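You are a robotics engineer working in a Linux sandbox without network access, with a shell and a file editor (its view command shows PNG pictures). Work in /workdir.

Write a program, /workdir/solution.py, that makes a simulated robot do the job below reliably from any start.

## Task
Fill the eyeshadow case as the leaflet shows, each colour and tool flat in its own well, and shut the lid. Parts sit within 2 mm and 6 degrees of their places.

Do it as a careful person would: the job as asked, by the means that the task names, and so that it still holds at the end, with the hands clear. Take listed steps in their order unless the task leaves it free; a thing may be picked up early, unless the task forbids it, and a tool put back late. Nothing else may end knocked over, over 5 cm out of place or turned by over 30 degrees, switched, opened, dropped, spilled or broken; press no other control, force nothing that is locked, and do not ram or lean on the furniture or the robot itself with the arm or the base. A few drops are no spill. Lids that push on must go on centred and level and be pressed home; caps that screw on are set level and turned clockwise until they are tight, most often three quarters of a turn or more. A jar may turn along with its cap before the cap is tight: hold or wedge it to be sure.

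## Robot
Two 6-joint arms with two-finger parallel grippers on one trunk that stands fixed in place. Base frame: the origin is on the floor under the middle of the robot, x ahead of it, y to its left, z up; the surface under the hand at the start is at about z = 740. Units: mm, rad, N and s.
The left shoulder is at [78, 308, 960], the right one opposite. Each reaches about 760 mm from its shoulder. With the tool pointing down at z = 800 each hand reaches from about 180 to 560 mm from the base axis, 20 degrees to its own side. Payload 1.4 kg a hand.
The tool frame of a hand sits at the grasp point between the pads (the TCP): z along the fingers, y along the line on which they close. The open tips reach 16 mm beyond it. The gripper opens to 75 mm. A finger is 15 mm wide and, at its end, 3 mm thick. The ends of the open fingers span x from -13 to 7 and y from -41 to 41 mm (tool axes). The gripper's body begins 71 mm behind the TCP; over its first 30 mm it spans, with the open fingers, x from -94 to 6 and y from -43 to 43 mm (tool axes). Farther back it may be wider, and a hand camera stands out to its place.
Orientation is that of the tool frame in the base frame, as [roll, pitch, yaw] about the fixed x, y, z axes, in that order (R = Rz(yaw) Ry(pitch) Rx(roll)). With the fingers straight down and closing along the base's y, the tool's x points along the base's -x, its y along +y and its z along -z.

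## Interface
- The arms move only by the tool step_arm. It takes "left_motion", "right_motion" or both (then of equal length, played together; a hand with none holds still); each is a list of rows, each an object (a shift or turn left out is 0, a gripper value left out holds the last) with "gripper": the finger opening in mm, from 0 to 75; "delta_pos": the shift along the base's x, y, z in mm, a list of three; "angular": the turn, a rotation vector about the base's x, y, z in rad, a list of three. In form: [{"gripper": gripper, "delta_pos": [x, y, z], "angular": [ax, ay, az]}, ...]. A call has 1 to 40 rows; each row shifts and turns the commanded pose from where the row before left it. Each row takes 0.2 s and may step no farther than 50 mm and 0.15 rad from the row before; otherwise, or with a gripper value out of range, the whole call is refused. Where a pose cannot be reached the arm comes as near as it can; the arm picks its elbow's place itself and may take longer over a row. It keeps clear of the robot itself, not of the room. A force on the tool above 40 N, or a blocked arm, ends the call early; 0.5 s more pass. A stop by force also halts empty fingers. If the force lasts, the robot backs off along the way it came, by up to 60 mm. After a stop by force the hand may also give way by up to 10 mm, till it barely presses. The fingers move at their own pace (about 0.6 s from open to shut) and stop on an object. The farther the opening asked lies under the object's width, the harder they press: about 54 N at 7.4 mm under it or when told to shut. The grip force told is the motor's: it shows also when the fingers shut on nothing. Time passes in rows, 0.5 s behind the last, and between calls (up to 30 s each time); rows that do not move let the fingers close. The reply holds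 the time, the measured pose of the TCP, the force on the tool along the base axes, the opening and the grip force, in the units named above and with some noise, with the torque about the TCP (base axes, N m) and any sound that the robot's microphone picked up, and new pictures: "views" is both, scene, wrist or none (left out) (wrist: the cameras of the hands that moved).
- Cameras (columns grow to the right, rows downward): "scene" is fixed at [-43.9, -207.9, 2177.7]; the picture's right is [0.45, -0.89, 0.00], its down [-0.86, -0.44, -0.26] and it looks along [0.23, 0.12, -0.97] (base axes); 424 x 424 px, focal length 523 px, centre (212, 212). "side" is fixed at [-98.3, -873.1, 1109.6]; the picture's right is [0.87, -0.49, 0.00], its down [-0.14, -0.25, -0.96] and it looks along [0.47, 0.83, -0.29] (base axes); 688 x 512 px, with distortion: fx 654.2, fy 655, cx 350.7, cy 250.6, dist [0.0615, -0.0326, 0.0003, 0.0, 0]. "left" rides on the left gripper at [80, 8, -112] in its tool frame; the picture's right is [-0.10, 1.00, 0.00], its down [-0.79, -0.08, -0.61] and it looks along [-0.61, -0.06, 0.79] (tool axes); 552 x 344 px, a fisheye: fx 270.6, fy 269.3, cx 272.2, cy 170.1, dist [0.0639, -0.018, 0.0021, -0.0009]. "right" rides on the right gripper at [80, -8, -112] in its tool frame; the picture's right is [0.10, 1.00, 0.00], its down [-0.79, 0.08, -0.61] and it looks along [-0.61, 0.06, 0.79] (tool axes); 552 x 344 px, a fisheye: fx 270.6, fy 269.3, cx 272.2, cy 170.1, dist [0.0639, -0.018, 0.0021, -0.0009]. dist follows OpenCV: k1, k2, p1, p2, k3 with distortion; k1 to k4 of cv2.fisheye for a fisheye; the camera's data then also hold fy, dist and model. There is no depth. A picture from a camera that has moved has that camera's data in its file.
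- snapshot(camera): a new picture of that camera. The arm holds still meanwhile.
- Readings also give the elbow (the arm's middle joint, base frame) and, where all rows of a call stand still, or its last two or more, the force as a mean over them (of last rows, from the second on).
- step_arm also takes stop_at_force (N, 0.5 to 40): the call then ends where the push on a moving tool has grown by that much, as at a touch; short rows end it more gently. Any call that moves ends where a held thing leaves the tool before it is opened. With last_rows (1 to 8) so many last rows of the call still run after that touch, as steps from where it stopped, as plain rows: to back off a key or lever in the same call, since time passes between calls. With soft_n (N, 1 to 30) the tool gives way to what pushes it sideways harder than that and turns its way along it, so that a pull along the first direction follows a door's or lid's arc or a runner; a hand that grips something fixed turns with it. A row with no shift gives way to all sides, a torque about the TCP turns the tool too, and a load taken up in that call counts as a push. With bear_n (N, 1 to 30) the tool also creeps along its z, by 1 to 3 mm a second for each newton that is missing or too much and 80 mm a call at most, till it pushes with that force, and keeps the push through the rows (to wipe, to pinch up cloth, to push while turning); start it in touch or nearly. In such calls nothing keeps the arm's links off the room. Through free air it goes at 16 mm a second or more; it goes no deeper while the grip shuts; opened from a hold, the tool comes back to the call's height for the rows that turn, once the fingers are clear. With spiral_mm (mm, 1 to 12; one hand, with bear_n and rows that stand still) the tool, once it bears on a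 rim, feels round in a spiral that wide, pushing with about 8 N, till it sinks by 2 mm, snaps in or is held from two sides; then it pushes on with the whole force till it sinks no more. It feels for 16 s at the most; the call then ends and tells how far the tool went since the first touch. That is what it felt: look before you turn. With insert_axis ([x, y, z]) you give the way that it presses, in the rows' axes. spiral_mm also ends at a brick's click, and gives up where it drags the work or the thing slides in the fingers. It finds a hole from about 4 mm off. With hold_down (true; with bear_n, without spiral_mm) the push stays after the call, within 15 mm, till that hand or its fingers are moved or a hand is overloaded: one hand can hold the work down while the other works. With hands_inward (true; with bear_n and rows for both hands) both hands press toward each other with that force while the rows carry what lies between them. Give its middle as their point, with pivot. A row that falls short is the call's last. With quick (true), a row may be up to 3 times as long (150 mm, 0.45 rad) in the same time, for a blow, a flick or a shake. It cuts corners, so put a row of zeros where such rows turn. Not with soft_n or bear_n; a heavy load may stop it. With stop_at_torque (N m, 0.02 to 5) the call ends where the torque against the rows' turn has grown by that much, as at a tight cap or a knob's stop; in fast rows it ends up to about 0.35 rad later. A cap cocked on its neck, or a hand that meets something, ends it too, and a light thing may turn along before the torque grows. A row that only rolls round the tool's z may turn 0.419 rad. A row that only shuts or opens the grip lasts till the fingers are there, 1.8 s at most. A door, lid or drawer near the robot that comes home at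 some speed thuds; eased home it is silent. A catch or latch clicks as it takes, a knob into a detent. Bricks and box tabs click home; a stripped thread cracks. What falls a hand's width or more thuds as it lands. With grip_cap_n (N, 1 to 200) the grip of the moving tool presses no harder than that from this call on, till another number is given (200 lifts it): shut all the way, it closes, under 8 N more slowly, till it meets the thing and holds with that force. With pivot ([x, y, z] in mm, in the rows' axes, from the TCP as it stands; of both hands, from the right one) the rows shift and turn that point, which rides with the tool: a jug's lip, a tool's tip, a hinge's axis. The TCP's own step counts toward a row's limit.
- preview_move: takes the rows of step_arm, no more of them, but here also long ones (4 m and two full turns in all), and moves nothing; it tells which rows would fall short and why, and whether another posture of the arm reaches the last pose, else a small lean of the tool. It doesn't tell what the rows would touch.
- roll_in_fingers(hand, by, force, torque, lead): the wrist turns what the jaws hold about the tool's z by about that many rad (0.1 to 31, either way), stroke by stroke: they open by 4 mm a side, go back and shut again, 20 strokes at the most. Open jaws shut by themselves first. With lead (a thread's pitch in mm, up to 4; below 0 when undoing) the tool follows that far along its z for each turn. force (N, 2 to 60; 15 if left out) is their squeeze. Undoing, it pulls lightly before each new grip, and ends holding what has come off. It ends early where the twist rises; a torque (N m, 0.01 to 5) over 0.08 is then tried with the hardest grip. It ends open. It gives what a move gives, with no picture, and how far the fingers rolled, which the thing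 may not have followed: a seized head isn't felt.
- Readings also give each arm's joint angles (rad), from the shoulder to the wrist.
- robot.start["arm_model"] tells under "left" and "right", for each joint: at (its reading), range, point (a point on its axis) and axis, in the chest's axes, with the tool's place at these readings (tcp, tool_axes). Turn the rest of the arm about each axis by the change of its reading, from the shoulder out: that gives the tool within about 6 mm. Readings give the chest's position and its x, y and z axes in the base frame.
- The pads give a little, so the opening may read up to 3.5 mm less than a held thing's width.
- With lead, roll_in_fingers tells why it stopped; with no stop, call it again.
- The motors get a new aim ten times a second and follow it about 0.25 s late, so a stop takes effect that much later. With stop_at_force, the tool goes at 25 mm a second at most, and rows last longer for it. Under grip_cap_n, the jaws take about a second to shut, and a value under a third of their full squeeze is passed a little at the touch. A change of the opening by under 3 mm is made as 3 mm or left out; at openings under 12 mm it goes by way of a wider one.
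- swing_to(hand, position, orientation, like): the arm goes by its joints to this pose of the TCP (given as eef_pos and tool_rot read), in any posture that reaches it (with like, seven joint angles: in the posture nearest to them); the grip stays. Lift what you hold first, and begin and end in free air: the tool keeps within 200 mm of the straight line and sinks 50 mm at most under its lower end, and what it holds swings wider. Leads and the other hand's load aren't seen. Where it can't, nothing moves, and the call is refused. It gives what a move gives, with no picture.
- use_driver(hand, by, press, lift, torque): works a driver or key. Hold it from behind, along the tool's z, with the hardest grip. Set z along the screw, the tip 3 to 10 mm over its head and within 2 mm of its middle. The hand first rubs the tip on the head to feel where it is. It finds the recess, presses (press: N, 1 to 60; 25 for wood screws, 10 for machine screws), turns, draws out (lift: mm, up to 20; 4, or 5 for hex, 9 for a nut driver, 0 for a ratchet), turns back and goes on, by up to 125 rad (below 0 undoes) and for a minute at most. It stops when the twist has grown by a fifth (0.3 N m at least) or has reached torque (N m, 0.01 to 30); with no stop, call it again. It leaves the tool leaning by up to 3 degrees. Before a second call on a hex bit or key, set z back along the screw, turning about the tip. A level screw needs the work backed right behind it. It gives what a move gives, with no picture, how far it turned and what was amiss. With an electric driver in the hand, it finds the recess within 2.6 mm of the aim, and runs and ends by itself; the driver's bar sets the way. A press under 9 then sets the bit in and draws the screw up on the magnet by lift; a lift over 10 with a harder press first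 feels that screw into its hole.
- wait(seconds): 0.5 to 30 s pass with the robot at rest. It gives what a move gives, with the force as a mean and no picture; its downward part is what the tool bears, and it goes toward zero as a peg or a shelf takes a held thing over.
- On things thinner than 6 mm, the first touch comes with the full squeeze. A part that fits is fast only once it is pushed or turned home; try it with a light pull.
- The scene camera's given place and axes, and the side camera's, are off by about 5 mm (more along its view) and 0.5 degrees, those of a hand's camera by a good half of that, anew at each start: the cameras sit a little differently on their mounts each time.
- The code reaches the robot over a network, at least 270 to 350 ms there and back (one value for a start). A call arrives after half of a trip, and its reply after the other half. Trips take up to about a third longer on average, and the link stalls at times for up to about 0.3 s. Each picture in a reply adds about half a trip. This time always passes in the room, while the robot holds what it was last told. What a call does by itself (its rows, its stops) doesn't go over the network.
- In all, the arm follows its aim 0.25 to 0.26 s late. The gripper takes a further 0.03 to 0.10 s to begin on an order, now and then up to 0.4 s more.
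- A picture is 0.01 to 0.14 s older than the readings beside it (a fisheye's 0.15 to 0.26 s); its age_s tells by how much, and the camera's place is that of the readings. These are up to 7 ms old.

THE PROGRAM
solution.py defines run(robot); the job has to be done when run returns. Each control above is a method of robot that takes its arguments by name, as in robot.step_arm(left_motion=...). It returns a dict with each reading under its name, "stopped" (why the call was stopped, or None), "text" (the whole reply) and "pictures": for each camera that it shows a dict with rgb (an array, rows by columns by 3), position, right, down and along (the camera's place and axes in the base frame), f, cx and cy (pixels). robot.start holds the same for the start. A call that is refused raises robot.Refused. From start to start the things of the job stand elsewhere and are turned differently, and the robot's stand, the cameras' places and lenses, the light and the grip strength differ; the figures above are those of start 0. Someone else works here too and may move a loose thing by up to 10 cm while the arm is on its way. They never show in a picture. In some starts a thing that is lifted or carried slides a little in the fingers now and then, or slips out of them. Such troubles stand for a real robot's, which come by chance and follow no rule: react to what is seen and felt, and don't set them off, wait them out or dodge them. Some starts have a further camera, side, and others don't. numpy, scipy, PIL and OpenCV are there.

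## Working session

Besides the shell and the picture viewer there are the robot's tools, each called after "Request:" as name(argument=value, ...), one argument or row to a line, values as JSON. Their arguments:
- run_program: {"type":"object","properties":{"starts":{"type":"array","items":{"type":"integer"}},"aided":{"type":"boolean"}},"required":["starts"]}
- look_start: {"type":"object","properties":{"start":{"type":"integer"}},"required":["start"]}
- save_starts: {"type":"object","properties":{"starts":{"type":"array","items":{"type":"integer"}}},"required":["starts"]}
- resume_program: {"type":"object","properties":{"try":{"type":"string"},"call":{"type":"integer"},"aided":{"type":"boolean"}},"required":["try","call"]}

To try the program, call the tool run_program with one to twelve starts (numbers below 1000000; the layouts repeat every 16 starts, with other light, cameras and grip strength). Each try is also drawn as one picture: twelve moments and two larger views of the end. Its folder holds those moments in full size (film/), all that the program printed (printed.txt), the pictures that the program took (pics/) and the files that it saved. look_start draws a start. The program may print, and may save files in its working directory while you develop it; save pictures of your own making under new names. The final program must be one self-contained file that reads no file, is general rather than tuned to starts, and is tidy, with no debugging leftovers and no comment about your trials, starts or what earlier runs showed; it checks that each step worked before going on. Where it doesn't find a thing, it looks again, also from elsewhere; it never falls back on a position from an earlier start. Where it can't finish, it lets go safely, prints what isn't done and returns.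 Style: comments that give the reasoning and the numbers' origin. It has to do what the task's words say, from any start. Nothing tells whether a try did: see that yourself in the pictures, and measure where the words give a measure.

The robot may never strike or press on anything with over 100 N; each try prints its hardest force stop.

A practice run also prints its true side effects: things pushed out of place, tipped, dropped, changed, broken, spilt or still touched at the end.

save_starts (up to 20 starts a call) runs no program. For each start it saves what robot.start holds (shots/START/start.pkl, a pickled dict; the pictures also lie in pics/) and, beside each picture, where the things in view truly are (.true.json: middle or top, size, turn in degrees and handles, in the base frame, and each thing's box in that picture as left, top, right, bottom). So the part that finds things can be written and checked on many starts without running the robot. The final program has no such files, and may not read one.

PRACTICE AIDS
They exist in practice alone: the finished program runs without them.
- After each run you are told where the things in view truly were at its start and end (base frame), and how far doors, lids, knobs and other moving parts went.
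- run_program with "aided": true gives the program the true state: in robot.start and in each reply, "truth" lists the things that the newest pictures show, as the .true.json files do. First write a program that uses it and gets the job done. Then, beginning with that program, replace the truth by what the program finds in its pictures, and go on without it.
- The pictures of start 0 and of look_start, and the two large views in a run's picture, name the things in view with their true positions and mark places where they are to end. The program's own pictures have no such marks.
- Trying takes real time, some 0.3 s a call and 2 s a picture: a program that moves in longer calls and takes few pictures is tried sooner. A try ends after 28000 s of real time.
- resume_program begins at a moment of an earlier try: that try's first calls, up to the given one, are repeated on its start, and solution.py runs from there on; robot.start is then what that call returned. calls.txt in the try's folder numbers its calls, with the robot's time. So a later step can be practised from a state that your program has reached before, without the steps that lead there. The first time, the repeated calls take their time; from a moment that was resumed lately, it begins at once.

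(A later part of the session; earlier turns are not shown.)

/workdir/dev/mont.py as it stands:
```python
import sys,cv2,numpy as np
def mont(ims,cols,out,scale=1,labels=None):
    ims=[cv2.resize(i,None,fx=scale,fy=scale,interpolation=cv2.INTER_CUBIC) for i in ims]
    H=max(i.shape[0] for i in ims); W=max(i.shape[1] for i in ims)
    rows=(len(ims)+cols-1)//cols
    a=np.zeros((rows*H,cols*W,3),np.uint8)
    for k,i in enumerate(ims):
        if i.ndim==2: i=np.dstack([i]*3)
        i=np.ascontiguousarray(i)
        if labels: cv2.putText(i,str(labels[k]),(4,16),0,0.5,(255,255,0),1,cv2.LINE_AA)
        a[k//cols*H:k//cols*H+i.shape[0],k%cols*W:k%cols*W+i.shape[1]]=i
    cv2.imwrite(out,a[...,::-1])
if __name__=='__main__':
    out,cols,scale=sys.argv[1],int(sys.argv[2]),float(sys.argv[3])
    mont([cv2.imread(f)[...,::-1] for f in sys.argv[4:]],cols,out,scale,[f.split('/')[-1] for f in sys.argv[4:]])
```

```bash
cd /workdir && cat dev/p6_move.py dev/p7_plan.py
```

```text
# ---------------------------------------------------------------- moving

class Stuck(Exception):
    """A step cannot be done from where things are."""


class Mover:
    """The two arms, moved one at a time while the other waits at its side of the table."""

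    def __init__(self, robot):
        self.robot = robot
        self.arms = [Arm(name, robot.start) for name in HANDS]
        self.room, self.busy, self.stopped = None, None, None

    def send(self, arm, aims=(), still=0, look=False, learn=True, **options):
        """Run the arm through these aims. Gives its camera's view if asked; self.stopped tells of an early end."""
        aims = list(aims)
        aims += [aims[-1] if aims else arm.aim] * (still + 2 * look)
        while True:
            part, aims = aims[:40], aims[40:]
            before = arm.q
            reply = self.robot.step_arm(**{arm.name + "_motion": arm.rows(part)}, **options,
                                        **({"views": "wrist"} if look and not aims else {}))
            for each in self.arms:
                each.read(reply)
            self.stopped = reply["stopped"]
            arm.aim = arm.motors.copy() if self.stopped else part[-1]
            if self.stopped:
                LOG('STOPPED', self.stopped) #DEV
            if self.stopped or not aims:
                break
        if learn and not self.stopped:
            # A joint that has just moved trails its aim by its friction.
            lag = arm.aim - arm.q
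            for k, way in enumerate((-1, 1)):
                fresh = (way * (arm.q - before) > 0.004) & (way * lag > 0.2 * arm.FRICTION) & (way * lag < 2.2 * arm.FRICTION)
                arm.lag[k] += 0.25 * fresh * (lag - arm.lag[k])
        if look:
            return arm.view(reply["pictures"][arm.name]) if arm.name in reply["pictures"] else self.snap(arm)

    def snap(self, arm):
        return self.send(arm, look=True, learn=False)

    def grip(self, arm, opening, look=False):
        """Move the fingers alone. Their jolt shakes the joints toward the aim, so the aim is first set where they are."""
        self.send(arm, [arm.motors], learn=False) if np.abs(arm.aim - arm.motors).max() > 0.004 else None
        arm.opening = float(opening)
        return self.send(arm, still=3, look=look, learn=False)

    def glide(self, arm, p, R, speed=12, share=0.8, look=False):
        """One short move, with allowance for friction."""
        goal = arm.nearest(p, R)
        return self.send(arm, arm.paced([goal + arm.lead(goal - arm.q, share)], speed), still=1, look=look)

    def creep(self, arm, p, R, within=0.8, tries=5):
        """Close in on a pose: each joint that is short gets its aim moved on by what is missing."""
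        for _ in range(tries):
            at, axes = arm.pose()
            turned = turn_of(R @ axes.T)
            if np.linalg.norm(p - at - np.cross(turned, TIP * axes[:, 2]) * 0) < within and np.linalg.norm(turned) < 0.02:
                break
            goal = arm.nearest(p, R)
            missing, lag = goal - arm.q, arm.aim - arm.q
            lead = arm.lead(missing, 0.85)
            lead = np.where(lag * np.sign(missing) > np.abs(lead), lag, lead)
            short = np.abs(missing) > 0.0012 * within * np.array([1, 1, 1, 2, 3, 6])
            aim = np.where(short, goal + np.clip(lead, -2.5 * arm.FRICTION, 2.5 * arm.FRICTION), arm.aim)
            self.send(arm, np.linspace(arm.aim, aim, 3)[1:])
        LOG('creep', _, p - arm.pose()[0], np.degrees(turn_of(R @ arm.pose()[1].T))) #DEV
        return np.linalg.norm(p - arm.pose()[0])

    def route(self, arm, p, R, but=None):
        """Joint poses that lead to a pose, as low as is clear: what slips out on the way should not fall far."""
        (here, axes), goal, width = arm.pose(), arm.nearest(p, R), max(arm.width, arm.opening)
        points = np.concatenate([finger_points(width), body_points(width)])
        best = (-np.inf, None)
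        for height in (-99, 32, 50, 80, 130, 170):
            for front in (False, True):
                ends = [(at + UP * max(0, height - at[2]), a) for at, a in ((here, axes), (p, R))]
                poses = ends[:1] + [(np.r_[min(at[0], 20), at[1:]], a) for at, a in ends if front and at[0] > 20] + ends[1:]
                corners = [arm.q] + [arm.nearest(*pose) for pose in poses] + [goal]
                way = [arm.pose(q) for a, b in zip(corners[1:-2], corners[2:-1]) for q in np.linspace(a, b, 14)]
                X = np.array([at + points @ a.T for at, a in way])
                gap = np.minimum(self.room.gap(X, but), X[..., 2] - ground(X, 5)).min(1)
                # The arm strays some 10 mm from a fast path; a held pan hangs 5 mm below the tips.
                spare = gap.min() - min(16, max(gap[0], 6) - 1, max(gap[-1], 6) - 1) if height < 0 else gap.min() - 16
                if spare >= 0 and (height > 0 or gap.min() > 14 or np.linalg.norm(p - here) < 25):
                    return corners[1:]
                if gap.min() > best[0] + 2 and height > 0:
                    best = (gap.min(), corners[1:])
        LOG('tight route', best[0]) #DEV
        return best[1]

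    def travel(self, arm, p, R, opening=None, look=False, but=None):
        if self.busy not in (None, arm):
            self.park(self.busy)
        self.busy = arm
        if opening is not None:
            arm.opening = float(opening)
        corners = self.route(arm, p, R, but)
        last = next((c for c in corners[-2::-1] if np.abs(c - corners[-1]).max() > 0.01), arm.q)
        # Coming down, the soft arm is late anyway; the allowance for friction is kept small.
        corners[-1] = corners[-1] + arm.lead(corners[-1] - last, 0.6)
        return self.send(arm, arm.paced(corners, 42), still=1, look=look)

    def parking(self, arm):
        p = arm.chain.base * [1, 1, 0] + [170, 190 * arm.side, 930]
        return arm.chain.inverse(p, tool_axes(0.84 * arm.side))[0]

    def park(self, arm):
        q = self.parking(arm)
        corners = self.route(arm, *arm.pose(q)) if self.room else [q]
        self.send(arm, arm.paced(corners, 45))
        self.busy = None

    def look_at(self, arm, target, distance=175, facing=(), unlike=(), opening=None):
        """A picture of a place. The camera should see the sides `facing`, and not from the directions `unlike`."""
        place, _ = arm.mount()
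        width = arm.opening if opening is None else opening
        options = []
        for yaw in arm.bearing(target) + rad([0, -30, 30, -60, 60, -90, 90, -110, 110]):
            for pitch in rad([0, 15, 30, 42, -18]):
                R = tool_axes(yaw, pitch)
                # The picture is free of the fingers up to 29 degrees from the tool's axis, and wide to the sides.
                for aside in (0, -0.5, 0.5):
                    sight = R @ unit([-0.33, aside, 1])
                    for far in (1, 1.25, 1.6):
                        p = target - sight * distance * far - R @ place
                        cost = 0.5 * arm.effort(p, R) + 3 * (far - 1) + abs(aside) + 0.2 * abs(wrap(yaw - arm.bearing(target)))
                        cost += sum(12 * max(0, 0.75 + sight @ n) for n in facing)
                        cost += sum(14 * max(0, 0.5 - np.linalg.norm(sight - unit(target - eye))) for eye in unlike)
                        if cost < np.inf and p[2] > 22:
                            options.append((cost, len(options), p, R))
        for cost, _, p, R in sorted(options):
            if self.room.crowding(p - 10 * UP, R, width) < 1.5:
                return self.travel(arm, p, R, opening, look=True)
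        raise Stuck("no clear place to look from")


# ---------------------------------------------------------------- choosing grips and places

def axes_from(y, z):
    return np.c_[np.cross(y, z), y, z]


class Grip:
    """A tool pose that takes a thing, with the thing's width between the fingers and its pose in the tool."""

    def __init__(self, arm, p, R, width, fit, cost, kind):
        self.arm, self.p, self.R, self.width, self.cost, self.kind = arm, p, R, width, cost, kind
        self.opening = min(width + 15, 75)
        self.hold(fit.p, fit.R, p, R)

    def hold(self, at, axes, p, R):
        self.at, self.axes = (at - p) @ R, R.T @ axes

    def tool(self, at, axes):
        """The tool's pose when the thing has this one."""
        R = axes @ self.axes.T
        return at - R @ self.at, R


def bite(fit, R, width):
    """Where the tool, turned so, gets the most of a pan's side between its pads: the place, and a cost."""
    middle = fit.p - fit.R[:, 2] * PAN_HEIGHT / 2
    down = unit(-UP + R[2, 1] * R[:, 1])
    points = np.concatenate([finger_points(width), finger_points(width + 15)]) @ R.T
    shifts = np.arange(-7, 7.1)[:, None] * np.cross(down, R[:, 1])
    starts = middle - R @ [1, 0, TIP] + shifts
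    X = starts[:, None] + points
    # The tips stay 3.5 mm over the bottom of a level pan, so that it can enter its well, 3.8 mm deep.
    floor = np.maximum(ground(X, 2) + 2.5, middle[2] - 1 if fit.flat else -np.inf)
    if fit.flat and fit.floor == WELL_Z:
        floor = ground(X) + 0.3
    places = starts + np.minimum((X[..., 2] - floor).min(1) / -down[2], 4)[:, None] * down
    x, _, z = np.moveaxis((middle + np.arange(-4, 4.1)[:, None] * fit.R[:, 2] - places[:, None]) @ R, -1, 0)
    depth = np.minimum.reduce([TIP - z, 6.2 - x, 0.74 * (x + 4.3) + 0.67 * (TIP - z)])
    held = np.clip(0.4 + depth / 3, 0, 1).sum(1) - 0.01 * np.abs(x[:, 4] - 1)
    best = held.argmax()
    return places[best], np.inf if held[best] < 1.8 else 0.8 * max(0, 5.5 - held[best]) ** 2


def grips(room, arm, fit):
    """All ways for an arm to take a pan by two opposite sides."""
    shape, normal = fit.shape, fit.R[:, 2]
    spin = arm.bearing(fit.p) - np.arctan2(fit.R[1, 0], fit.R[0, 0]) if shape.round and fit.flat else 0.0
    count = 24 if shape.round else 4
    pitches = [0, 7, 14, 21, 27, 33, 38, 43, 47, 50, -10, -20, -30, -38] if fit.flat else np.arange(-135, 136, 15)
    for k in range(count):
        y = fit.R @ heading(spin + 2 * np.pi * k / count)
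        width = 2 * shape.half[k % 2]
        for pitch in pitches:
            R = axes_from(y, turn(-y * rad(pitch)) @ -normal)
            if R[2, 2] > -0.5 or abs(y[2]) > 0.6 or arm.effort(fit.p - R[:, 2] * TIP + 8 * heading(arm.bearing(fit.p) + np.pi), R) == np.inf:
                continue
            p, cost = bite(fit, R, width)
            cost += arm.effort(p, R)
            if cost < np.inf:
                cost += room.crowding(p, R, width + 15, fit.p, low=True)
            if cost < np.inf:
                yield Grip(arm, p, R, width, fit, cost, (0 if shape.round else k, pitch))


def lowest(shape, at, axes, z):
    """The place `at`, raised or lowered till the thing's lowest point is at height z."""
    return at + UP * (z - shape.hull(at, axes)[:, 2].min())


def entries(room, grip, name):
    """Ways to put a held pan into its well: (cost, the pan's axes there, the way it slides, its tilt on the way)."""
    shape, arm, seat = SHAPE[name], grip.arm, WELL[name]
    if shape.round:
        facing = np.arctan2(*(grip.axes.T @ [0, 1, 0])[1::-1]) - np.pi / 2
        spins = arm.bearing(seat) + rad([0, -20, 20, -45, 45, -70, 70, -90, 90]) - facing
    else:
        spins = (0, np.pi)
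    found = []
    for spin in spins:
        axes = turn([0, 0, spin])
        p, R = grip.tool(seat, axes)
        cost = arm.effort(p, R)
        if cost == np.inf or (p + finger_points(grip.width) @ R.T)[:, 2].min() < -2.0:
            continue
        cost += room.crowding(p, R, grip.width + 5, seat, low=True)
        ahead = unit(np.cross(R[:, 1], UP))
        for sign in (-1, 1):
            if shape.round:
                slide = sign * ahead
                slope = slide * ENTRY_SLOPE
            else:
                slide = np.sign(sign * ahead + 0.5 * unit(np.cross(UP, ahead))) * [1, 1, 0]
                slope = slide * 2.6 / (2 * np.r_[shape.half[::-1], 1])
            tilted = turn(np.cross(UP, slope)) @ axes
            p, R = grip.tool(lowest(shape, seat - 2.5 * slide, tilted, -2), tilted)
            found.append((cost + 0.3 * arm.effort(p, R) + room.crowding(p, R, grip.width, seat, low=True)
                          + 0.3 * (sign > 0), axes, slide, tilted))
    return sorted((f for f in found if f[0] < np.inf), key=lambda f: f[0])


ENTRY_SLOPE = 0.16


def resting_places(room, arms, name, fit):
    """Free spots on the board for a pan, by how well one arm reaches both them and the pan's well."""
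    x, y = np.meshgrid(np.arange(-70, 171, 24.0), np.arange(-300, 301, 24.0))
    X = np.stack([x.ravel(), y.ravel(), np.full(x.size, BOARD_Z + PAN_HEIGHT)], 1)
    size = np.linalg.norm(fit.shape.half) if not fit.shape.round else fit.shape.half[0]
    gap = np.minimum(room.gap(X, fit.p), outside(X, -CASE, CASE)) - size
    far = [np.maximum(np.linalg.norm((X - a.base())[:, :2], axis=1), np.linalg.norm((WELL.get(name, np.zeros(3)) - a.base())[:2])) for a in arms]
    cost = (np.maximum(np.min(far, axis=0) - 470, 0) / 70) ** 2 + np.linalg.norm(X - fit.p, axis=1) / 300 + 3 * np.maximum(0, 1 - gap / 35) ** 2
    return X[gap > 12], cost[gap > 12]


def lay_downs(room, grip, shape, spots, tilts):
    """Ways to set a held pan down on the board with one of these tilts: (cost, its place, its axes)."""
    arm, found = grip.arm, []
    places, costs = spots
    reach = np.linalg.norm((places - arm.base())[:, :2], axis=1)
    normal = grip.axes[:, 2]
    for k in np.argsort(costs + (np.maximum(reach - 490, 0) / 70) ** 2 + (np.maximum(260 - reach, 0) / 40) ** 2)[:4]:
        for tilt in tilts:
            # The pan's normal lies in the plane of the pads; the tool's pitch sets its tilt.
            pitch = wrap(np.arctan2(normal[0], -normal[2]) + tilt)
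            if not rad(-42) < pitch < rad(50):
                continue
            for yaw in arm.bearing(places[k]) + rad([0, -45, 45]):
                axes = tool_axes(yaw, pitch) @ grip.axes
                at = lowest(shape, places[k], axes, BOARD_Z)
                p, R = grip.tool(at, axes)
                drop = max(0, BOARD_Z + 0.5 - (p + finger_points(grip.width) @ R.T)[:, 2].min())
                cost = costs[k] + 0.5 * arm.effort(p, R) + 0.3 * drop + (min(abs(tilt), abs(np.pi / 2 - abs(tilt))) / 0.35) ** 2
                if cost < np.inf:
                    found.append((cost + room.crowding(p + drop * UP, R, grip.width + 12, at, low=True), at + drop * UP, axes))
    return sorted((f for f in found if f[0] < np.inf), key=lambda f: f[0])
```

```bash
cd /workdir && cat dev/p8_job.py dev/devtail.py dev/build.py dev/lib.py
```

```text
# ---------------------------------------------------------------- the job

class Job(Mover):
    def __init__(self, robot):
        super().__init__(robot)
        self.seen = []
        self.done = set()

    # ---- getting to know the place

    def set_up(self):
        for arm in self.arms:
            self.park(arm)
        for _ in range(3):
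            p, yaw, leaflet, score = find_station(self.robot.snapshot(camera="scene")["pictures"]["scene"])
            if score > 0.45:
                break
        else:
            raise Stuck("the case is not in the scene camera's picture")
        LOG('station', p, yaw, leaflet, score) #DEV
        for arm in self.arms:
            arm.origin, arm.yaw = p, yaw
        self.room = Room(leaflet, [arm.base() for arm in self.arms])
        for arm in self.arms:
            self.calibrate(arm)

    def calibrate(self, arm):
        """Learn the arm's and the camera's errors: from the fingers over the light board, then from the case."""
        def from_above(x, y, z, yaw, opening, pitch=0):
            p = np.array([x, y * arm.side, z], float)
            poses = [(p, tool_axes(arm.bearing(p) + yaw * arm.side, rad(a))) for a in range(pitch, 50, 4)]
            pose = min(poses, key=lambda pose: arm.effort(*pose))
            return self.travel(arm, *pose, opening, look=True)

        fingers = [from_above(-30, 250, 110, 0.3, 75), self.grip(arm, 30, look=True)]
        arm.find_fingers(fingers[0])
        cases = []
        for stop in ((0, 70, 130, 0, 45), (-10, 60, 75, 0.8, 45), (0, 40, 70, -0.5, 45), (-10, 110, 65, 1.3, 45),
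                     (10, 100, 100, -1.0, 45), (30, 10, 60, 0.2, 45, 24), (20, 130, 50, 0.4, 45)):
            cases.append(from_above(*stop))
            arm.find_case(cases[-1], 40 if len(cases) == 1 else 16)
            arm.calibrate(cases, fingers, (14, 8, 5))
        misfit = arm.calibrate(cases, fingers, (3, 3))
        LOG('calibrated', arm.name, misfit, arm.errors) #DEV
        if misfit > 1.0:
            raise Stuck(f"the {arm.name} camera does not agree with its arm")
        arm.learnt = arm.errors.copy()
        for view in fingers[:1] + cases[::2]:
            arm.place(view)
            view.board = board_colour(view) if board_colour(view) is not None else view.board
            self.note(view)
        for x, y in ((200, 250), (-70, 280), (-90, 90)):
            self.note(self.look_at(arm, np.array([x, y * arm.side, BOARD_Z]), 270))

    # ---- keeping track of the pans

    def note(self, view, near=None, radius=0.0):
        """Enter the pans in a picture; they replace earlier sights of the same spot."""
        found = find_pans(view, near, radius)
        for fits in found:
            same = [old for old in self.seen if np.linalg.norm(old[0].p - fits[0].p) < 14]
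            if near is not None or all(fits[0].doubt < old[0].doubt for old in same):
                self.seen = [old for old in self.seen if all(old is not s for s in same)] + [fits]
        self.forget()
        LOG('note', [(f[0].name, *f[0].p.round().tolist(), round(np.degrees(f[0].tilt)), round(f[0].doubt, 1)) for f in found]) #DEV
        return found

    def forget(self, place=None):
        if place is not None:
            self.seen = [fits for fits in self.seen if np.linalg.norm((fits[0].p - place)[:2]) > 14]
        best = {}
        for fit in sorted((fits[0] for fits in self.seen), key=lambda f: -f.doubt):
            best[fit.name] = fit
        self.room.loose = [f[0] for f in self.seen if f[0] is best[f[0].name] or f[0].doubt < 3.5]

    def nearer_arm(self, p):
        return min(self.arms, key=lambda arm: np.linalg.norm((p - arm.base())[:2]) - 60 * (arm is self.busy))

    def inspect(self, fits):
        """Look at a pan from near, and from a second side if one picture leaves its pose open. None if it is gone."""
        arm, sights = self.nearer_arm(fits[0].p), []
        arm.errors = arm.learnt.copy()
        for _ in range(3):
            rivals = [f for f in fits if f.cost < fits[0].cost + 12]
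            view = self.look_at(arm, fits[0].p, facing=[f.R[:, 2] for f in rivals[:2]], unlike=[s.view.p for s in sights or fits[0].sights])
            place = fits[0].p
            self.forget(place)
            new = [f for f in self.note(view, place, 110) if np.linalg.norm(f[0].p - place) < 16]
            if not new:
                return None
            sights.append(new[0][0].sights[-1])
            if len(sights) == 1:
                if new[0][0].flat and fits[0].flat and new[0][0].name == fits[0].name:
                    return new[0][0]
                fits = new[0]
                continue
            joint = [rest(f.shape, sights, f.p, f.R) for f in new[0] + [f for f in fits if f.shape is new[0][0].shape]]
            fits = sorted((named(f) for f in joint if f), key=lambda f: f.cost) or new[0]
            if fits[0].support > 0.7:
                self.forget(place)
                self.seen.append(fits[:1])
                self.forget()
                return fits[0]
            fits, sights = new[0], sights[-1:]
        return fits[0]

    def find(self, name):
        for _ in range(6):
            spots = sorted((fits for fits in self.seen if fits[0].name == name), key=lambda fits: fits[0].doubt)
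            if not spots:
                break
            fit = self.inspect(spots[0])
            if fit and fit.name == name:
                return fit
        raise Stuck(f"the {name} pan is not to be seen")

    def seated(self, fit, name):
        """In its well the pan has 0.9 mm of play; on the rim it would be 2 mm higher or more, or tilted."""
        off = fit.p - WELL[name]
        square = fit.shape.round or abs(fit.R[0, 0]) < 0.07
        return fit.name == name and fit.flat and fit.floor == WELL_Z and np.linalg.norm(off[:2]) < 1.8 and abs(off[2]) < 1.3 and square

    # ---- moving one pan

    def plan(self, fit, name):
        """The best grip, and whether it leads to the well or first to a spot on the board."""
        spots = resting_places(self.room, self.arms, name, fit)
        tilts = rad([0, 15, -15, 30, -30, 45, -45])
        best = (np.inf, None, False)
        for arm in self.arms:
            after = {}
            for grip in sorted(grips(self.room, arm, fit), key=lambda g: g.cost):
                cost = grip.cost + 0.7 * (arm is not self.busy)
                if cost > best[0]:
                    break
                if grip.kind not in after:
                    ways = entries(self.room, grip, name) if fit.flat else []
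                    aside = lay_downs(self.room, grip, fit.shape, spots, tilts[:1] if fit.flat else tilts)
                    after[grip.kind] = min((ways[0][0] if ways else np.inf, True), (aside[0][0] + 3.5 if aside else np.inf, False))
                if cost + after[grip.kind][0] < best[0]:
                    best = (cost + after[grip.kind][0], grip, after[grip.kind][1])
        if best[1] is None:
            raise Stuck(f"no hand can take the {name} pan")
        LOG('plan', name, best[0], best[1].arm.name, best[1].kind, best[1].cost, best[2]) #DEV
        return best[1], best[2]

    def take(self, grip, fit):
        """Close the fingers on a pan and lift it. False if it has moved away, or is not held."""
        arm, shape = grip.arm, fit.shape
        arm.errors = arm.learnt.copy()
        back = unit(UP - grip.R[:, 2])
        view = self.travel(arm, grip.p + 22 * back, grip.R, grip.opening, look=True, but=fit.p)
        now = follow(view, shape, fit.p, fit.R, (7, 3.5, 2.5), np.array([4, 4, 2, 6, 6, 10]))
        if now is None:
            LOG('gone') #DEV
            self.forget(fit.p)
            self.note(view, fit.p, 130)
            return False
        # The last picture counts most: it shares the arm's small errors with the grip itself.
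        now = Fit(shape, now.sights, fit.p, fit.R, np.array([5, 5, 1.0, 1.5, 1.5, 5]) if fit.flat else np.array([3, 3, 1.5, 3, 3, 3]), give=0.07)
        axes = now.R if not shape.round else turn(np.cross(fit.R[:, 2], now.R[:, 2])) @ fit.R
        axes = levelled(axes) if fit.flat else axes
        p, R = grip.tool(now.p, axes)
        LOG('take', fit.p, now.p - fit.p, np.degrees(turn_of(axes @ fit.R.T)), now.support) #DEV
        self.glide(arm, p + 7 * back, R)
        self.creep(arm, p + 4 * UP, R, 1.5, 2)
        self.creep(arm, p, R)
        grip.hold(now.p, axes, *arm.pose())
        view = self.grip(arm, grip.width - SQUEEZE, look=True)
        LOG('closed', arm.width, arm.squeeze, p - arm.pose()[0]) #DEV
        self.forget(fit.p)
        if not self.holding(grip):
            self.grip(arm, grip.opening)
            self.glide(arm, p + 25 * back, R)
            self.note(self.look_at(arm, fit.p), fit.p, 110)
            return False
        grip.hold(now.p, axes, *arm.pose())
        self.feel(grip, shape, view, 1.0)
        self.glide(arm, p + 25 * back, R)
        return True

    def holding(self, grip):
        return grip.width - 4.2 < grip.arm.width < grip.width + 2.5 and grip.arm.squeeze > 4

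    def feel(self, grip, shape, view, spread):
        """Measure how the pan sits in the fingers. The pads centre it and square it to themselves."""
        normal = unit(grip.axes[:, 2] * [1, 0, 1])
        long = unit(np.cross(np.cross(normal, grip.axes[:, 0]), normal))
        if not shape.round:
            long = np.array([0, np.sign(long[1]), 0]) if abs(long[1]) > 0.7 else unit(long * [1, 0, 1])
        p, R = grip.arm.pose()
        at, axes = p + R @ (grip.at * [1, 0, 1]), R @ np.c_[long, np.cross(normal, long), normal]
        fit = follow(view, shape, at, axes, (7, 3.5, 2.5), np.array([3, 3, 2, 8, 8, 4]))
        if fit is None:
            LOG('not felt') #DEV
            return False
        fit = Fit(shape, fit.sights, at, axes, np.array([3, 3, spread, 8, 8, 3]), give=0.07)
        grip.hold(fit.p, fit.R, p, R)
        LOG('held', grip.at, grip.axes[:, 2], 'moved', fit.p - at, np.degrees(turn_of(fit.R @ axes.T)), 'grow', fit.grow, fit.support) #DEV
        return True

    def press_through(self, arm, poses, rows=4):
        """Slow moves in touch with something: friction is allowed for, but nothing is learnt from the lag."""
        aims, last, aim = [], arm.q, arm.aim
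        for pose in poses:
            goal = arm.nearest(*pose)
            lead = arm.lead(goal - last)
            lead = np.where(np.abs(goal - last) > 0.002, lead, aim - last)
            aims += list(np.linspace(aim, goal + lead, rows + 1)[1:])
            last, aim = goal, aims[-1]
        self.send(arm, aims, still=1, learn=False)

    def insert(self, grip, name):
        """Dip the low edge of the tilted pan into the well, slide it to the wall, and lay it level."""
        arm, shape, seat = grip.arm, SHAPE[name], WELL[name]
        for attempt in range(3):
            ways = entries(self.room, grip, name)
            if not ways:
                return False
            _, axes, slide, tilted = ways[min(attempt, len(ways) - 1)]
            short = seat - 2.5 * slide
            if attempt == 0:
                self.travel(arm, *grip.tool(lowest(shape, short, tilted, 20), tilted), but=seat)
            else:
                self.glide(arm, *grip.tool(lowest(shape, short, tilted, 14), tilted))
            view = self.glide(arm, *grip.tool(lowest(shape, short, tilted, 8), tilted), look=True)
            if not self.holding(grip):
                return False
            arm.trim(view)
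            LOG('trim', arm.pose()[0] - arm.pose(errors=arm.learnt)[0]) #DEV
            if not self.feel(grip, shape, view, 1.0):
                return False
            self.creep(arm, *grip.tool(lowest(shape, short, tilted, 3), tilted), 1.0, 4)
            self.press_through(arm, [grip.tool(lowest(shape, short, tilted, -4), tilted)])
            SHOW(self, grip, 'dip', seat, slide) #DEV
            self.press_through(arm, [grip.tool(lowest(shape, seat + 1.5 * slide, tilted, -6), tilted)])
            SHOW(self, grip, 'slide', seat, slide) #DEV
            self.press_through(arm, [grip.tool(seat + 1.0 * slide - 3 * UP, axes)])
            SHOW(self, grip, 'level', seat, slide) #DEV
            view = self.snap(arm)
            arm.trim(view)
            self.feel(grip, shape, view, 1.0)
            SHOW(self, grip, 'seen', seat, slide) #DEV
            p, R = arm.pose()
            bottom = shape.hull(p + R @ grip.at, R @ grip.axes)[len(shape.corners):, 2]
            if bottom.mean() < -1.6 and bottom.max() < 0.3:
                break
        p, R = arm.pose()
        self.grip(arm, grip.width + 5)
        self.glide(arm, p + 25 * UP, R)
        return True

    def put_down(self, grip, fit, name):
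        arm = grip.arm
        ways = lay_downs(self.room, grip, fit.shape, resting_places(self.room, self.arms, name, fit), rad([0, 15, -15, 30, -30, 45, -45]))
        if not ways:
            raise Stuck(f"no room to set the {name} pan down")
        _, at, axes = ways[0]
        p, R = grip.tool(at, axes)
        LOG('put down', at, axes[:, 2]) #DEV
        self.travel(arm, p + 20 * UP, R)
        self.glide(arm, p + 4 * UP, R)
        self.creep(arm, p, R, 1.5, 3)
        self.grip(arm, grip.width + 10)
        self.glide(arm, p + 30 * unit(UP - R[:, 2]), R)
        return at

    def fill(self, name):
        for _ in range(7):
            fit = self.find(name)
            LOG('found', name, fit.p, fit.R[:, 2], fit.floor, fit.flat, 'off', fit.p - WELL[name], fit.doubt, fit.sights[-1].colour / fit.sights[-1].view.board) #DEV
            if self.seated(fit, name):
                return
            grip, direct = self.plan(fit, name)
            if not self.take(grip, fit):
                continue
            if direct and self.insert(grip, name):
                place = WELL[name]
            elif self.holding(grip):
                place = self.put_down(grip, fit, name)
            else:
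                place = grip.arm.pose()[0] * [1, 1, 0]
            view = self.look_at(grip.arm, place, opening=45)
            grip.arm.trim(view)
            for fits in self.note(view, place, 40):
                LOG('after', fits[0].name, fits[0].p - WELL[name], fits[0].floor, fits[0].flat, fits[0].tilt, [(f.floor, f.flat, round(f.cost)) for f in fits]) #DEV
                if self.seated(fits[0], name):
                    return
        raise Stuck(f"the {name} pan does not go into its well")

    def do(self):
        self.set_up()
        for name in WELL:
            try:
                self.fill(name)
                self.done.add(name)
                LOG('DONE', name) #DEV
            except Stuck as why:
                print(why)
        if self.busy:
            self.park(self.busy)


SQUEEZE = 6.0


def run(robot):
    Job(robot).do()

# ---- development recorder
import pickle as _pk, traceback as _tb, time as _tm
np.set_printoptions(suppress=True,precision=2,linewidth=250)
_S=dict(n=0,t=0,views=[],f=None,truth={})
def _fmt(a):
    if isinstance(a,(float,np.floating)): return f'{a:.2f}'
    if isinstance(a,(list,tuple)): return '('+' '.join(_fmt(x) for x in a)+')'
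    return str(a)
def LOG(*a):
    if _S['f']: _S['f'].write(f"{_S['n']} {_S['t']:.0f} "+' '.join(_fmt(x) for x in a)+'\n'); _S['f'].flush()
def SHOW(job,grip,tag,seat,slide):
    p,R=grip.arm.pose(); d=p+R@grip.at-seat; n=R@grip.axes[:,2]; u=unit(slide); v=np.cross(UP,u)
    LOG(' ',tag,np.array([d@u,d@v,d[2]]),'tilt',np.degrees([n@u,n@v]).round(1),'lag',((grip.arm.aim-grip.arm.q)*1e3).round(),'tips',(p+finger_points(grip.width)@R.T)[:,2].min(),'F',_S.get(grip.arm.name+'F'))
class _Rec:
    def __init__(s,r): s._r=r; s.start=r.start; s.Refused=r.Refused
    def __getattr__(s,k):
        f=getattr(s._r,k)
        def g(**kw):
            r=f(**kw); _S['n']+=1; _S['t']=r.get('time_s',_S['t'])
            for h in HANDS:
                if h+'_contact_force' in r: _S[h+'F']=np.round(r[h+'_contact_force'])
            for t in r.get('truth') or []: _S['truth'][t['name']]=t
            if 'sound' in r['text'].lower() or 'thud' in r['text'] or 'click' in r['text']: LOG('SOUND',[l for l in r['text'].split('\n') if 'sound' in l.lower() or 'thud' in l or 'click' in l])
            return r
        return g
_view=Arm.view
def _v(self,pic):
    v=_view(self,pic); v.call=_S['n']; v.hand=self.name; _S['views'].append(dict(call=_S['n'],hand=self.name,q=v.q,width=v.width,errors=self.errors.copy(),learnt=self.learnt.copy(),board=v.board,meta={k:x for k,x in pic.items() if k!='rgb'})); return v
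Arm.view=_v
_init=Mover.__init__
def _i(self,robot): _init(self,robot); _S['job']=self
Mover.__init__=_i
_run=run
def run(robot):
    _S['f']=open('log.txt','w'); t=_tm.process_time()
    try: (globals().get('experiment') or _run)(_Rec(robot))
    except Exception: LOG(_tb.format_exc()); print(_tb.format_exc()[-500:])
    LOG('END cpu',_tm.process_time()-t)
    j=_S['job']; st={k:v for k,v in robot.start.items() if k!='pictures'}
    _pk.dump(dict(start=st,views=_S['views'],origin=j.arms[0].origin,yaw=j.arms[0].yaw,leaflet=j.room.leaflet if j.room else None,learnt={a.name:a.learnt for a in j.arms},truth=_S['truth']),open('rec.pkl','wb'))
import glob,sys,re,os
os.chdir(os.path.dirname(os.path.abspath(__file__)))
src=''.join(open(f).read() for f in sorted(glob.glob('p[0-9]_*.py')))
if 'final' in sys.argv: src=''.join(l for l in src.splitlines(True) if '#DEV' not in l)
else: src+=open('devtail.py').read()+''.join(open(f).read() for f in sys.argv[1:])
compile(src,'s','exec'); open('../solution.py','w').write(src); print(len(src.splitlines()),'lines')
import glob,os,pickle,sys,time
HERE=os.path.dirname(os.path.abspath(__file__))
SRC=''.join(open(f).read() for f in sorted(glob.glob(HERE+'/p[0-9]_*.py')))
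SRC+=open(HERE+'/devtail.py').read()
open('/tmp/sol.py','w').write(SRC)
exec(compile(SRC,'/tmp/sol.py','exec'))
from mont import mont
np.set_printoptions(suppress=True,precision=2,linewidth=220)
def gam(rgb,s=1,g=.65): return cv2.resize((255*(np.clip(rgb,0,255)/255)**g).astype('u1'),None,fx=s,fy=s,interpolation=cv2.INTER_CUBIC)
def dots(im,uv,s=1,c=(0,255,0),r=1):
    for q in np.reshape(uv,(-1,2)):
        if np.abs(q).max()<5000: cv2.circle(im,tuple(np.round((q+.5)*s-.5).astype(int).tolist()),r,c,-1)
    return im
def loadviews():
    O=pickle.load(open(HERE+'/views.pkl','rb')); out={}
    for k,(o,e,V) in O.items():
        out[k]=[]
        for d in V:
            v=View.__new__(View); v.__dict__.update(d); v.rgb=v.rgb.astype('f4'); v.grey=v.rgb.mean(2); out[k].append(v)
    return out
def ortho(V,z,x0,x1,y0,y1,res):
    X,Y=np.meshgrid(np.arange(x1,x0,-res),np.arange(y1,y0,-res),indexing='ij'); P=np.stack([X,Y,X*0+z],-1); im=np.zeros(P.shape,'f4'); best=np.full(X.shape,1e9)
    for v in V:
        uv=v.pixel(P); d=np.linalg.norm(P-v.p,axis=-1)**2/(v.p[2]-z); ok=v.shows(uv,8)&(d<best)&(np.linalg.norm(uv-v.c,axis=-1)<290); im[ok]=v.sample(v.rgb,uv)[ok]; best[ok]=d[ok]
    return im
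def grid(im,x1,y1,res,step=50,c=(255,0,0)):
    for x in range(int(x1//step*step),int(x1-im.shape[0]*res),-step):
        cv2.putText(im,str(x),(2,int((x1-x)/res)-2),0,.4,c)
        for y in range(int(y1//step*step),int(y1-im.shape[1]*res),-step): cv2.drawMarker(im,(int(round((y1-y)/res)),int(round((x1-x)/res))),c,0,7)
    for y in range(int(y1//step*step),int(y1-im.shape[1]*res),-step): cv2.putText(im,str(y),(int((y1-y)/res),12),0,.4,c)
    return im
```

```bash
cd /workdir && ls runs/006_start0 && grep -v " note " runs/006_start0/log.txt | grep -v " creep " | cut -c1-200 | sed -n 1,140p
```

```text
calls.txt
film
film.png
log.txt
pics
printed.txt
rec.pkl
solution.py
3 6 station [ 386.  -112.   759.6] 0.00 ([250.  48.   0.] -0.01) 0.95
13 46 calibrated left 0.39 [10.71  4.15  1.27  1.01  0.13  0.6  -1.92  3.22  3.66 -0.48 -0.56 -0.44  0.02 -0.48  0.75  0.1   0.37 -0.09]
27 107 calibrated right 0.28 [-6.07  8.85  0.35  1.85  0.51  1.08  1.17 -5.54 -6.69 -0.92 -0.82 -0.41  0.86  2.15 -0.86 -0.13 -0.19 -0.12]
32 134 found pearl [-101.93 -348.46   -1.74] [ 0.   -0.36  0.93] -19.60 False off [-157.13 -443.64   -6.94] 1.20 [1.4  1.33 1.21]
32 134 plan pearl 5.24 right (0 15) 0.19 False
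33 139 take [-101.93 -348.46   -1.74] [ 0.49  1.06 -1.61] [0.73 0.85 0.27] 0.98
41 151 closed 48.10 32.40 [ 0.8  -0.18 -0.33]
41 151 held [-1.5  -0.1   9.67] [-0.24  0.01 -0.97] moved [ 0.35 -0.54  0.05] [-0.86 -0.15  0.08] grow 0.00 0.91
42 153 put down [   2.   -180.      7.15] [0.47 0.03 0.88]
51 171 after pearl [ -60.33 -276.34   -3.22] -7.60 True 0.00 ((-7.60 True 18))
52 175 found pearl [  -5.64 -181.      1.12] [ 0. -0.  1.] -7.60 True off [ -60.84 -276.18   -4.08] 1.39 [1.57 1.49 1.36]
52 175 plan pearl 0.70 right (3 0) 0.38 True
53 182 take [  -5.64 -181.      1.12] [ 0.02 -0.99  0.01] [-0.13 -0.07  0.22] 0.62
59 191 closed 27.00 31.60 [-0.26 -0.19  0.32]
59 191 held [2.18 0.71 9.12] [-0.01 -0.01 -1.  ] moved [-0.65 -1.04  1.1 ] [-0.65  0.47  0.48] grow 0.05 0.53
62 200 trim [-2.84 -0.99 -2.12]
62 200 held [2.51 0.4  8.53] [-0.02 -0.   -1.  ] moved [-0.38  0.45  0.53] [ 0.3   0.39 -0.26] grow 0.02 0.90
65 205   dip [-3.36 -0.94  9.56] tilt [5.9 1.8] lag [ -5.  19.   5. -35.  -6.  -3.] tips 6.01 F [-5. -3.  1.]
66 206   slide [-2.41 -0.96  8.12] tilt [5.9 2. ] lag [ 16.  22.  24. -29.  -4.  17.] tips 4.62 F [-3. -4.  5.]
67 208   level [-0.48 -1.49  7.34] tilt [0.2 0.8] lag [ -4.  38. -17.   5.  -8.  -4.] tips 4.90 F [-10.  -7.   3.]
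68 210 held [2.44 0.08 7.67] [-0.1  -0.01 -0.99] moved [0.05 0.07 0.87] [0.46 4.89 0.43] grow 0.04 0.93
68 210   seen [-0.83 -1.81  8.94] tilt [-3.5 -2.5] lag [ -4.  36. -12.   2.  -7.  -4.] tips 5.62 F [-6. -3.  2.]
68 210 put down [   2.   -180.      6.38] [ 0.21 -0.    0.98]
75 224 after pearl [ -51.49 -275.89   -3.29] -7.60 True 0.01 ((-7.60 True 19) (-7.60 True 23))
86 281 found rose [ -39.64 -240.42    1.06] [0. 0. 1.] -7.60 True off [ -94.84 -208.69   -4.14] 2.97 [1.56 1.09 1.11]
86 281 plan rose 0.44 right (1 0) 0.39 True
87 286 take [ -39.64 -240.42    1.06] [-0.27 -0.2  -0.6 ] [ 0.   -0.1  -0.09] 0.84
95 298 closed 27.00 32.10 [0.18 0.52 0.15]
95 298 held [1.34 0.07 9.97] [-0.02  0.01 -1.  ] moved [-0.16 -0.87  0.43] [-1.05 -0.56  0.19] grow 0.02 0.90
98 307 trim [-0.66 -0.58 -1.06]
98 307 held [ 1.83 -0.1   9.75] [ 0. -0. -1.] moved [-0.51 -0.1   0.16] [ 0.19 -1.03 -0.19] grow 0.01 0.87
101 312   dip [-2.96 -0.2   7.42] tilt [6.  1.7] lag [  1.  27.  10. -23.   4. -12.] tips 5.05 F [-1. -1.  4.]
102 314   slide [-1.87 -0.88  7.4 ] tilt [6.2 1.6] lag [ 13.  23.  26. -34.  -1.  15.] tips 4.96 F [ 1. -0.  5.]
103 315   level [-2.11 -1.3   5.14] tilt [0.8 0.2] lag [ -5.  30.   2. -10. -21.  -5.] tips 3.88 F [-4. -1.  3.]
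104 317 held [ 2.05 -0.09  9.1 ] [-0.02 -0.   -1.  ] moved [-0.22 -0.08  0.65] [0.19 1.33 0.13] grow 0.03 0.77
104 317   seen [-2.96 -0.56  5.4 ] tilt [-0.2 -0.7] lag [ -5.  31.   1.  -8. -19.  -5.] tips 3.51 F [-3. -1.  4.]
106 321 trim [-0.82 -0.48 -2.34]
106 321 held [ 2.22 -0.28  8.65] [-0.03 -0.   -1.  ] moved [-0.14 -0.26  0.48] [0.02 0.5  0.04] grow 0.02 0.83
110 327   dip [-2.36 -0.57  7.42] tilt [ 5.6 -1.6] lag [ -5.  24.  14. -22.  -6.  -8.] tips 4.06 F [3. 2. 5.]
111 328   slide [-1.99  0.08  7.92] tilt [ 6.4 -2. ] lag [ 11.  31. -13. -15.  -5.  12.] tips 4.37 F [-8. -5.  3.]
112 330   level [-2.29 -0.15  5.53] tilt [ 0.7 -0.1] lag [ -4.   1.  16. -48. -13.  -1.] tips 3.16 F [4. 3. 3.]
113 332 held [ 2.61 -0.36  8.15] [-0.04 -0.01 -1.  ] moved [-0.4  -0.36  0.49] [0.3  0.33 0.04] grow 0.02 0.93
113 332   seen [-3.46  0.11  6.51] tilt [ 0.8 -0.6] lag [ -4.   2.  15. -48. -13.  -1.] tips 3.64 F [4. 2. 3.]
113 332 put down [ -70.   -228.      3.22] [ 0.07 -0.02  1.  ]
121 346 after rose [-120.22 -197.66   -4.14] -7.60 True 0.00 ((-7.60 True 15))
122 351 found rose [ -66.56 -227.47    0.62] [0.01 0.   1.  ] -7.60 True off [-121.76 -195.74   -4.58] 1.29 [1.44 1.01 1.04]
122 351 plan rose 0.16 right (1 0) 0.11 True
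123 355 take [ -66.56 -227.47    0.62] [-0.98 -0.26 -0.49] [ 0.05 -0.37 -0.71] 0.75
133 369 closed 27.00 32.30 [ 1.38 -1.06 -0.14]
133 369 held [-0.82 -0.07 10.11] [-0.    0.02 -1.  ] moved [ 0.26 -0.11  0.59] [-1.22  0.37  0.55] grow 0.02 0.79
136 377 trim [-0.75 -0.61 -1.15]
136 377 held [-0.22  0.16  9.73] [-0.01  0.01 -1.  ] moved [-0.63  0.18  0.32] [-0.61  0.7   0.24] grow 0.02 0.71
141 384   dip [-3.13  0.84  6.85] tilt [6.  1.4] lag [ -6.  24.  11. -27. -11.   9.] tips 4.38 F [0. 1. 5.]
142 386   slide [-2.81  0.22  4.2 ] tilt [6.1 1.7] lag [ 17.  19.  17. -20.  -8.  17.] tips 1.76 F [ 4. -0.  6.]
143 388   level [-1.49 -1.14  5.21] tilt [1.  0.3] lag [ -6.  36.  -6.  -2. -22.  -6.] tips 3.92 F [-4. -2.  5.]
144 389 held [-0.79  0.36  9.21] [-0.12  0.   -0.99] moved [0.56 0.36 0.53] [-0.04  6.13  0.15] grow 0.02 0.81
144 389   seen [-2.71 -1.53  5.83] tilt [-3.6 -3.6] lag [ -6.  35.  -5.  -2. -22.  -6.] tips 4.00 F [-4. -2.  4.]
144 389 put down [ -70.   -228.      6.96] [ 0.24 -0.03  0.97]
151 403 after rose [-124.88 -196.66   -3.96] -7.60 True 0.00 ((-7.60 True 12))
152 407 found rose [ -71.25 -226.74    0.46] [0.01 0.   1.  ] -7.60 True off [-126.45 -195.01   -4.74] 1.35 [1.46 1.01 1.05]
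152 407 plan rose 0.19 right (1 0) 0.15 True
153 411 take [ -71.25 -226.74    0.46] [-0.79 -0.14 -0.47] [ 0.16 -0.4  -0.76] 0.84
158 419 closed 27.00 32.20 [0.73 0.11 0.42]
158 419 held [-0.18  0.15  9.55] [-0.01  0.01 -1.  ] moved [0.48 0.08 0.65] [-0.49  0.52  0.71] grow 0.03 0.79
161 427 trim [-0.75 -0.5  -0.94]
161 427 held [0.46 0.03 8.98] [-0.02  0.   -1.  ] moved [-0.69  0.06  0.5 ] [-0.18  0.55  0.54] grow 0.02 0.75
165 432   dip [-3.59  0.37  7.46] tilt [6.  1.6] lag [ -6.  26.  10. -21.   6.   9.] tips 4.19 F [2. 1. 4.]
166 434   slide [-2.24 -0.03  6.03] tilt [6.1 1.8] lag [ 16.  23.  18. -23.   5.  16.] tips 2.79 F [ 1. -1.  6.]
167 436   level [-1.77 -1.02  4.81] tilt [0.9 0.4] lag [ -4.  35.  -8.   1. -23.  -7.] tips 2.74 F [-4. -2.  4.]
168 437 held [0.43 0.54 8.21] [-0.08  0.01 -1.  ] moved [0.01 0.54 0.77] [-0.26  3.66  0.25] grow 0.03 0.82
168 437   seen [-2.11 -1.27  5.5 ] tilt [-1.5 -2.3] lag [ -4.  35.  -7.   1. -23.  -7.] tips 2.64 F [-4. -2.  3.]
168 437 put down [ -70.   -228.      5.25] [ 0.16 -0.02  0.99]
176 453 after rose [-124.07 -197.84   -4.09] -7.60 True 0.00 ((-7.60 True 11))
177 457 found rose [ -70.02 -227.66    0.57] [0.01 0.   1.  ] -7.60 True off [-125.22 -195.93   -4.63] 1.28 [1.45 1.01 1.04]
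177 457 plan rose 0.17 right (1 0) 0.13 True
178 461 take [ -70.02 -227.66    0.57] [-1.04 -0.44 -0.32] [ 0.06 -0.47  0.19] 0.77
183 469 closed 27.00 31.70 [-0.18  0.04 -0.6 ]
183 469 held [ 0.77 -0.02 11.09] [-0.    0.02 -1.  ] moved [ 0.43 -0.08  0.11] [-1.12  0.24 -0.61] grow 0.00 0.93
186 477 trim [-0.78 -0.65 -0.95]
186 477 held [ 1.11  0.24 10.95] [-0.  0. -1.] moved [-0.36  0.24  0.09] [-0.05 -0.    0.09] grow 0.00 0.93
191 484   dip [-4.06 -0.62  7.01] tilt [6.1 1.7] lag [ -4.  23.   9. -19.   2.   5.] tips 5.80 F [-1. -1.  2.]
192 486   slide [-3.07 -1.7   5.16] tilt [6.4 1.9] lag [ 14.  18.  21. -20. -15.  14.] tips 3.90 F [ 0. -2.  4.]
193 488   level [ 1.68 -2.83  4.93] tilt [0.5 0.5] lag [ -9.  31.  -4.  -2. -15. -10.] tips 4.99 F [-4. -1.  3.]
194 489 held [ 1.01 -0.18 10.23] [-0.08 -0.01 -1.  ] moved [ 0.09 -0.18  0.72] [0.58 4.32 0.44] grow 0.03 0.77
194 489   seen [ 0.64 -2.66  5.32] tilt [-2.9 -2.1] lag [ -9.  31.  -3.  -2. -15. -10.] tips 4.66 F [-5. -1.  3.]
196 493 trim [-1.21 -0.86 -1.76]
196 493 held [1.62 0.04 9.14] [-0.09 -0.01 -1.  ] moved [-0.59  0.11  1.09] [0.86 0.83 0.4 ] grow 0.05 0.77
201 500   dip [-4.06  0.78  7.5 ] tilt [ 5.9 -1.8] lag [  6.  22.  10. -26.   8.  -8.] tips 4.74 F [-2. -1.  2.]
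202 502   slide [ 1.68 -0.42  7.72] tilt [ 5.8 -1.7] lag [  9.  27.  -6. -41.   8.   9.] tips 4.98 F [-4. -2.  3.]
203 504   level [ 1.52 -0.11  5.77] tilt [0.2 0.4] lag [ -7.  -1.  19. -40. -19.  -6.] tips 3.35 F [3. 1. 2.]
204 505 held [2.42 0.05 7.91] [-0.11 -0.   -0.99] moved [-0.91  0.08  1.15] [0.24 0.72 0.45] grow 0.05 0.80
204 505   seen [0.84 0.21 7.09] tilt [1.1 0.2] lag [ -7.  -1.  20. -41. -17.  -6.] tips 3.54 F [4. 1. 2.]
204 505 put down [ -70.   -228.      6.41] [ 0.21 -0.03  0.98]
211 519 after rose [-122.44 -197.63   -4.02] -7.60 True 0.00 ((-7.60 True 15))
212 523 found rose [ -68.63 -227.1     0.73] [0.01 0.   1.  ] -7.60 True off [-123.83 -195.37   -4.47] 1.30 [1.45 1.01 1.04]
212 523 plan rose 0.15 right (1 0) 0.10 True
213 528 take [ -68.63 -227.1     0.73] [-0.38 -0.44 -0.97] [ 0.02 -0.31 -0.45] 0.82
219 537 closed 27.00 31.80 [ 0.19 -0.27 -0.19]
219 537 held [ 0.91  0.02 10.06] [-0.    0.01 -1.  ] moved [-0.13  0.04  0.68] [-0.49  0.07  0.7 ] grow 0.03 0.83
222 544 trim [-0.61 -0.86 -1.14]
222 544 held [1.64 0.04 9.26] [-0.02  0.01 -1.  ] moved [-0.8   0.08  0.72] [-0.37  0.93  0.63] grow 0.03 0.80
227 551   dip [-2.9  -0.61  6.35] tilt [5.7 2. ] lag [ -3.  20.   8. -15.  -3.  -1.] tips 3.68 F [-4. -1.  4.]
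228 553   slide [-2.5  -1.28  4.85] tilt [6.4 2. ] lag [ 13.  17.  18. -16.   5.  18.] tips 2.00 F [-1. -2.  5.]
229 555   level [-1.31 -3.02  5.3 ] tilt [0.5 0.5] lag [ -3.  22.   8. -11. -14.  -5.] tips 3.54 F [-4. -2.  3.]
230 556 held [1.25 0.34 8.61] [-0.1  -0.   -0.99] moved [0.37 0.34 0.66] [0.29 4.89 0.23] grow 0.03 0.82
230 556   seen [-2.02 -2.96  5.67] tilt [-3.4 -2.6] lag [ -3.  21.   9. -12. -14.  -5.] tips 3.26 F [-3. -2.  2.]
230 556 put down [ -70.   -228.      6.21] [ 0.2  -0.03  0.98]
237 570 after rose [-123.58 -196.9    -4.15] -7.60 True 0.00 ((-7.60 True 17))
238 575 found rose [ -70.34 -227.77    0.6 ] [ 0.01 -0.    1.  ] -7.60 True off [-125.54 -196.05   -4.6 ] 2.07 [1.3  0.89 0.91]
238 575 plan rose 0.18 right (1 0) 0.13 True
239 579 take [ -70.34 -227.77    0.6 ] [-0.05  0.96 -0.93] [-0.22 -0.36  0.63] 0.80
246 589 closed 27.00 32.20 [ 0.8   0.27 -0.18]
246 589 held [0.46 0.01 9.88] [-0.01  0.   -1.  ] moved [-0.2   0.04  0.91] [-0.12  0.34  0.47] grow 0.04 0.83
249 597 trim [-0.86 -0.68 -1.02]
249 597 held [1.02 0.27 9.33] [-0.01  0.01 -1.  ] moved [-0.61  0.3   0.47] [-0.54  0.35  0.29] grow 0.02 0.80
254 604   dip [-3.9  -0.83  6.86] tilt [6. 2.] lag [ -3.  22.   7. -14.   9. -10.] tips 4.20 F [-1.  0.  4.]
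255 606   slide [-2.97 -1.47  6.95] tilt [6.2 1.9] lag [ 15.  17.  25. -25.   7.  19.] tips 4.22 F [ 2. -1.  5.]
256 608   level [-2.06 -1.96  4.94] tilt [0.8 0.5] lag [ -3.  27.   0.  -4. -19.  -2.] tips 3.23 F [-3. -0.  3.]
257 609 held [ 1.52 -0.03  8.45] [-0.03 -0.   -1.  ] moved [-0.53 -0.03  0.87] [0.15 1.27 0.52] grow 0.04 0.69
257 609   seen [-2.61 -1.14  5.52] tilt [-0.5  0.1] lag [ -3.  27.   0.  -4. -19.  -2.] tips 2.96 F [-3. -2.  3.]
257 609 put down [ -70.   -252.      3.08] [ 0.07 -0.02  1.  ]
264 623 after rose [-122.42 -221.91   -4.19] -7.60 True 0.00 ((-7.60 True 16))
265 627 found rose [ -69.02 -250.73    0.6 ] [0. 0. 1.] -7.60 True off [-124.22 -219.     -4.6 ] 1.35 [1.44 1.01 1.05]
265 627 plan rose 0.16 right (1 0) 0.12 True
266 631 take [ -69.02 -250.73    0.6 ] [-0.56 -0.41 -0.74] [ 0.08 -0.27 -0.39] 0.95
274 643 closed 27.00 32.00 [0.42 0.24 1.13]
274 643 held [1.14 0.05 8.59] [-0.01 -0.   -1.  ] moved [-0.5   0.17  0.87] [0.37 0.49 0.51] grow 0.04 0.86
275 645 put down [ -70.   -252.      1.72] [ 0.01 -0.01  1.  ]
282 657 after rose [-124.07 -222.45   -4.02] -7.60 True 0.00 ((-7.60 True 16))
283 661 found bronze [  57.92 -333.34    1.32] [-0. -0.  1.] -7.60 True off [   2.72 -238.17   -3.88] 1.75 [1.   0.61 0.39]
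283 661 plan bronze 0.17 right (1 0) 0.14 True
284 665 take [  57.92 -333.34    1.32] [-0.08 -0.01 -0.84] [-0.17  0.08  0.11] 0.95
294 679 closed 27.00 32.00 [-0.9   0.72 -0.19]
294 679 held [0.45 0.26 9.86] [-0.01 -0.01 -1.  ] moved [1.25 0.5  0.91] [0.19 0.72 0.02] grow 0.03 0.87
297 686 trim [-0.05 -0.19 -0.44]
297 686 held [0.57 0.16 9.59] [-0.03 -0.01 -1.  ] moved [-0.15  0.18  0.25] [0.4  0.66 0.1 ] grow 0.01 0.86
301 692   dip [-3.16 -1.28  6.39] tilt [6.  1.9] lag [  5.  21.   9. -14.  11.  -9.] tips 3.58 F [-1.  0.  5.]
302 694   slide [-2.59 -1.85  6.06] tilt [6.2 1.9] lag [ 11.  17.  25. -22.   6.  16.] tips 3.20 F [ 4. -1.  6.]
303 696   level [-3.09 -2.    3.64] tilt [0.7 0.3] lag [ -4.  22.   9.  -6. -15.  -4.] tips 2.03 F [-7. -2.  3.]
304 698 held [0.57 0.1  9.48] [-0.04 -0.01 -1.  ] moved [-0.    0.11  0.11] [0.84 0.7  0.03] grow 0.00 0.86
```

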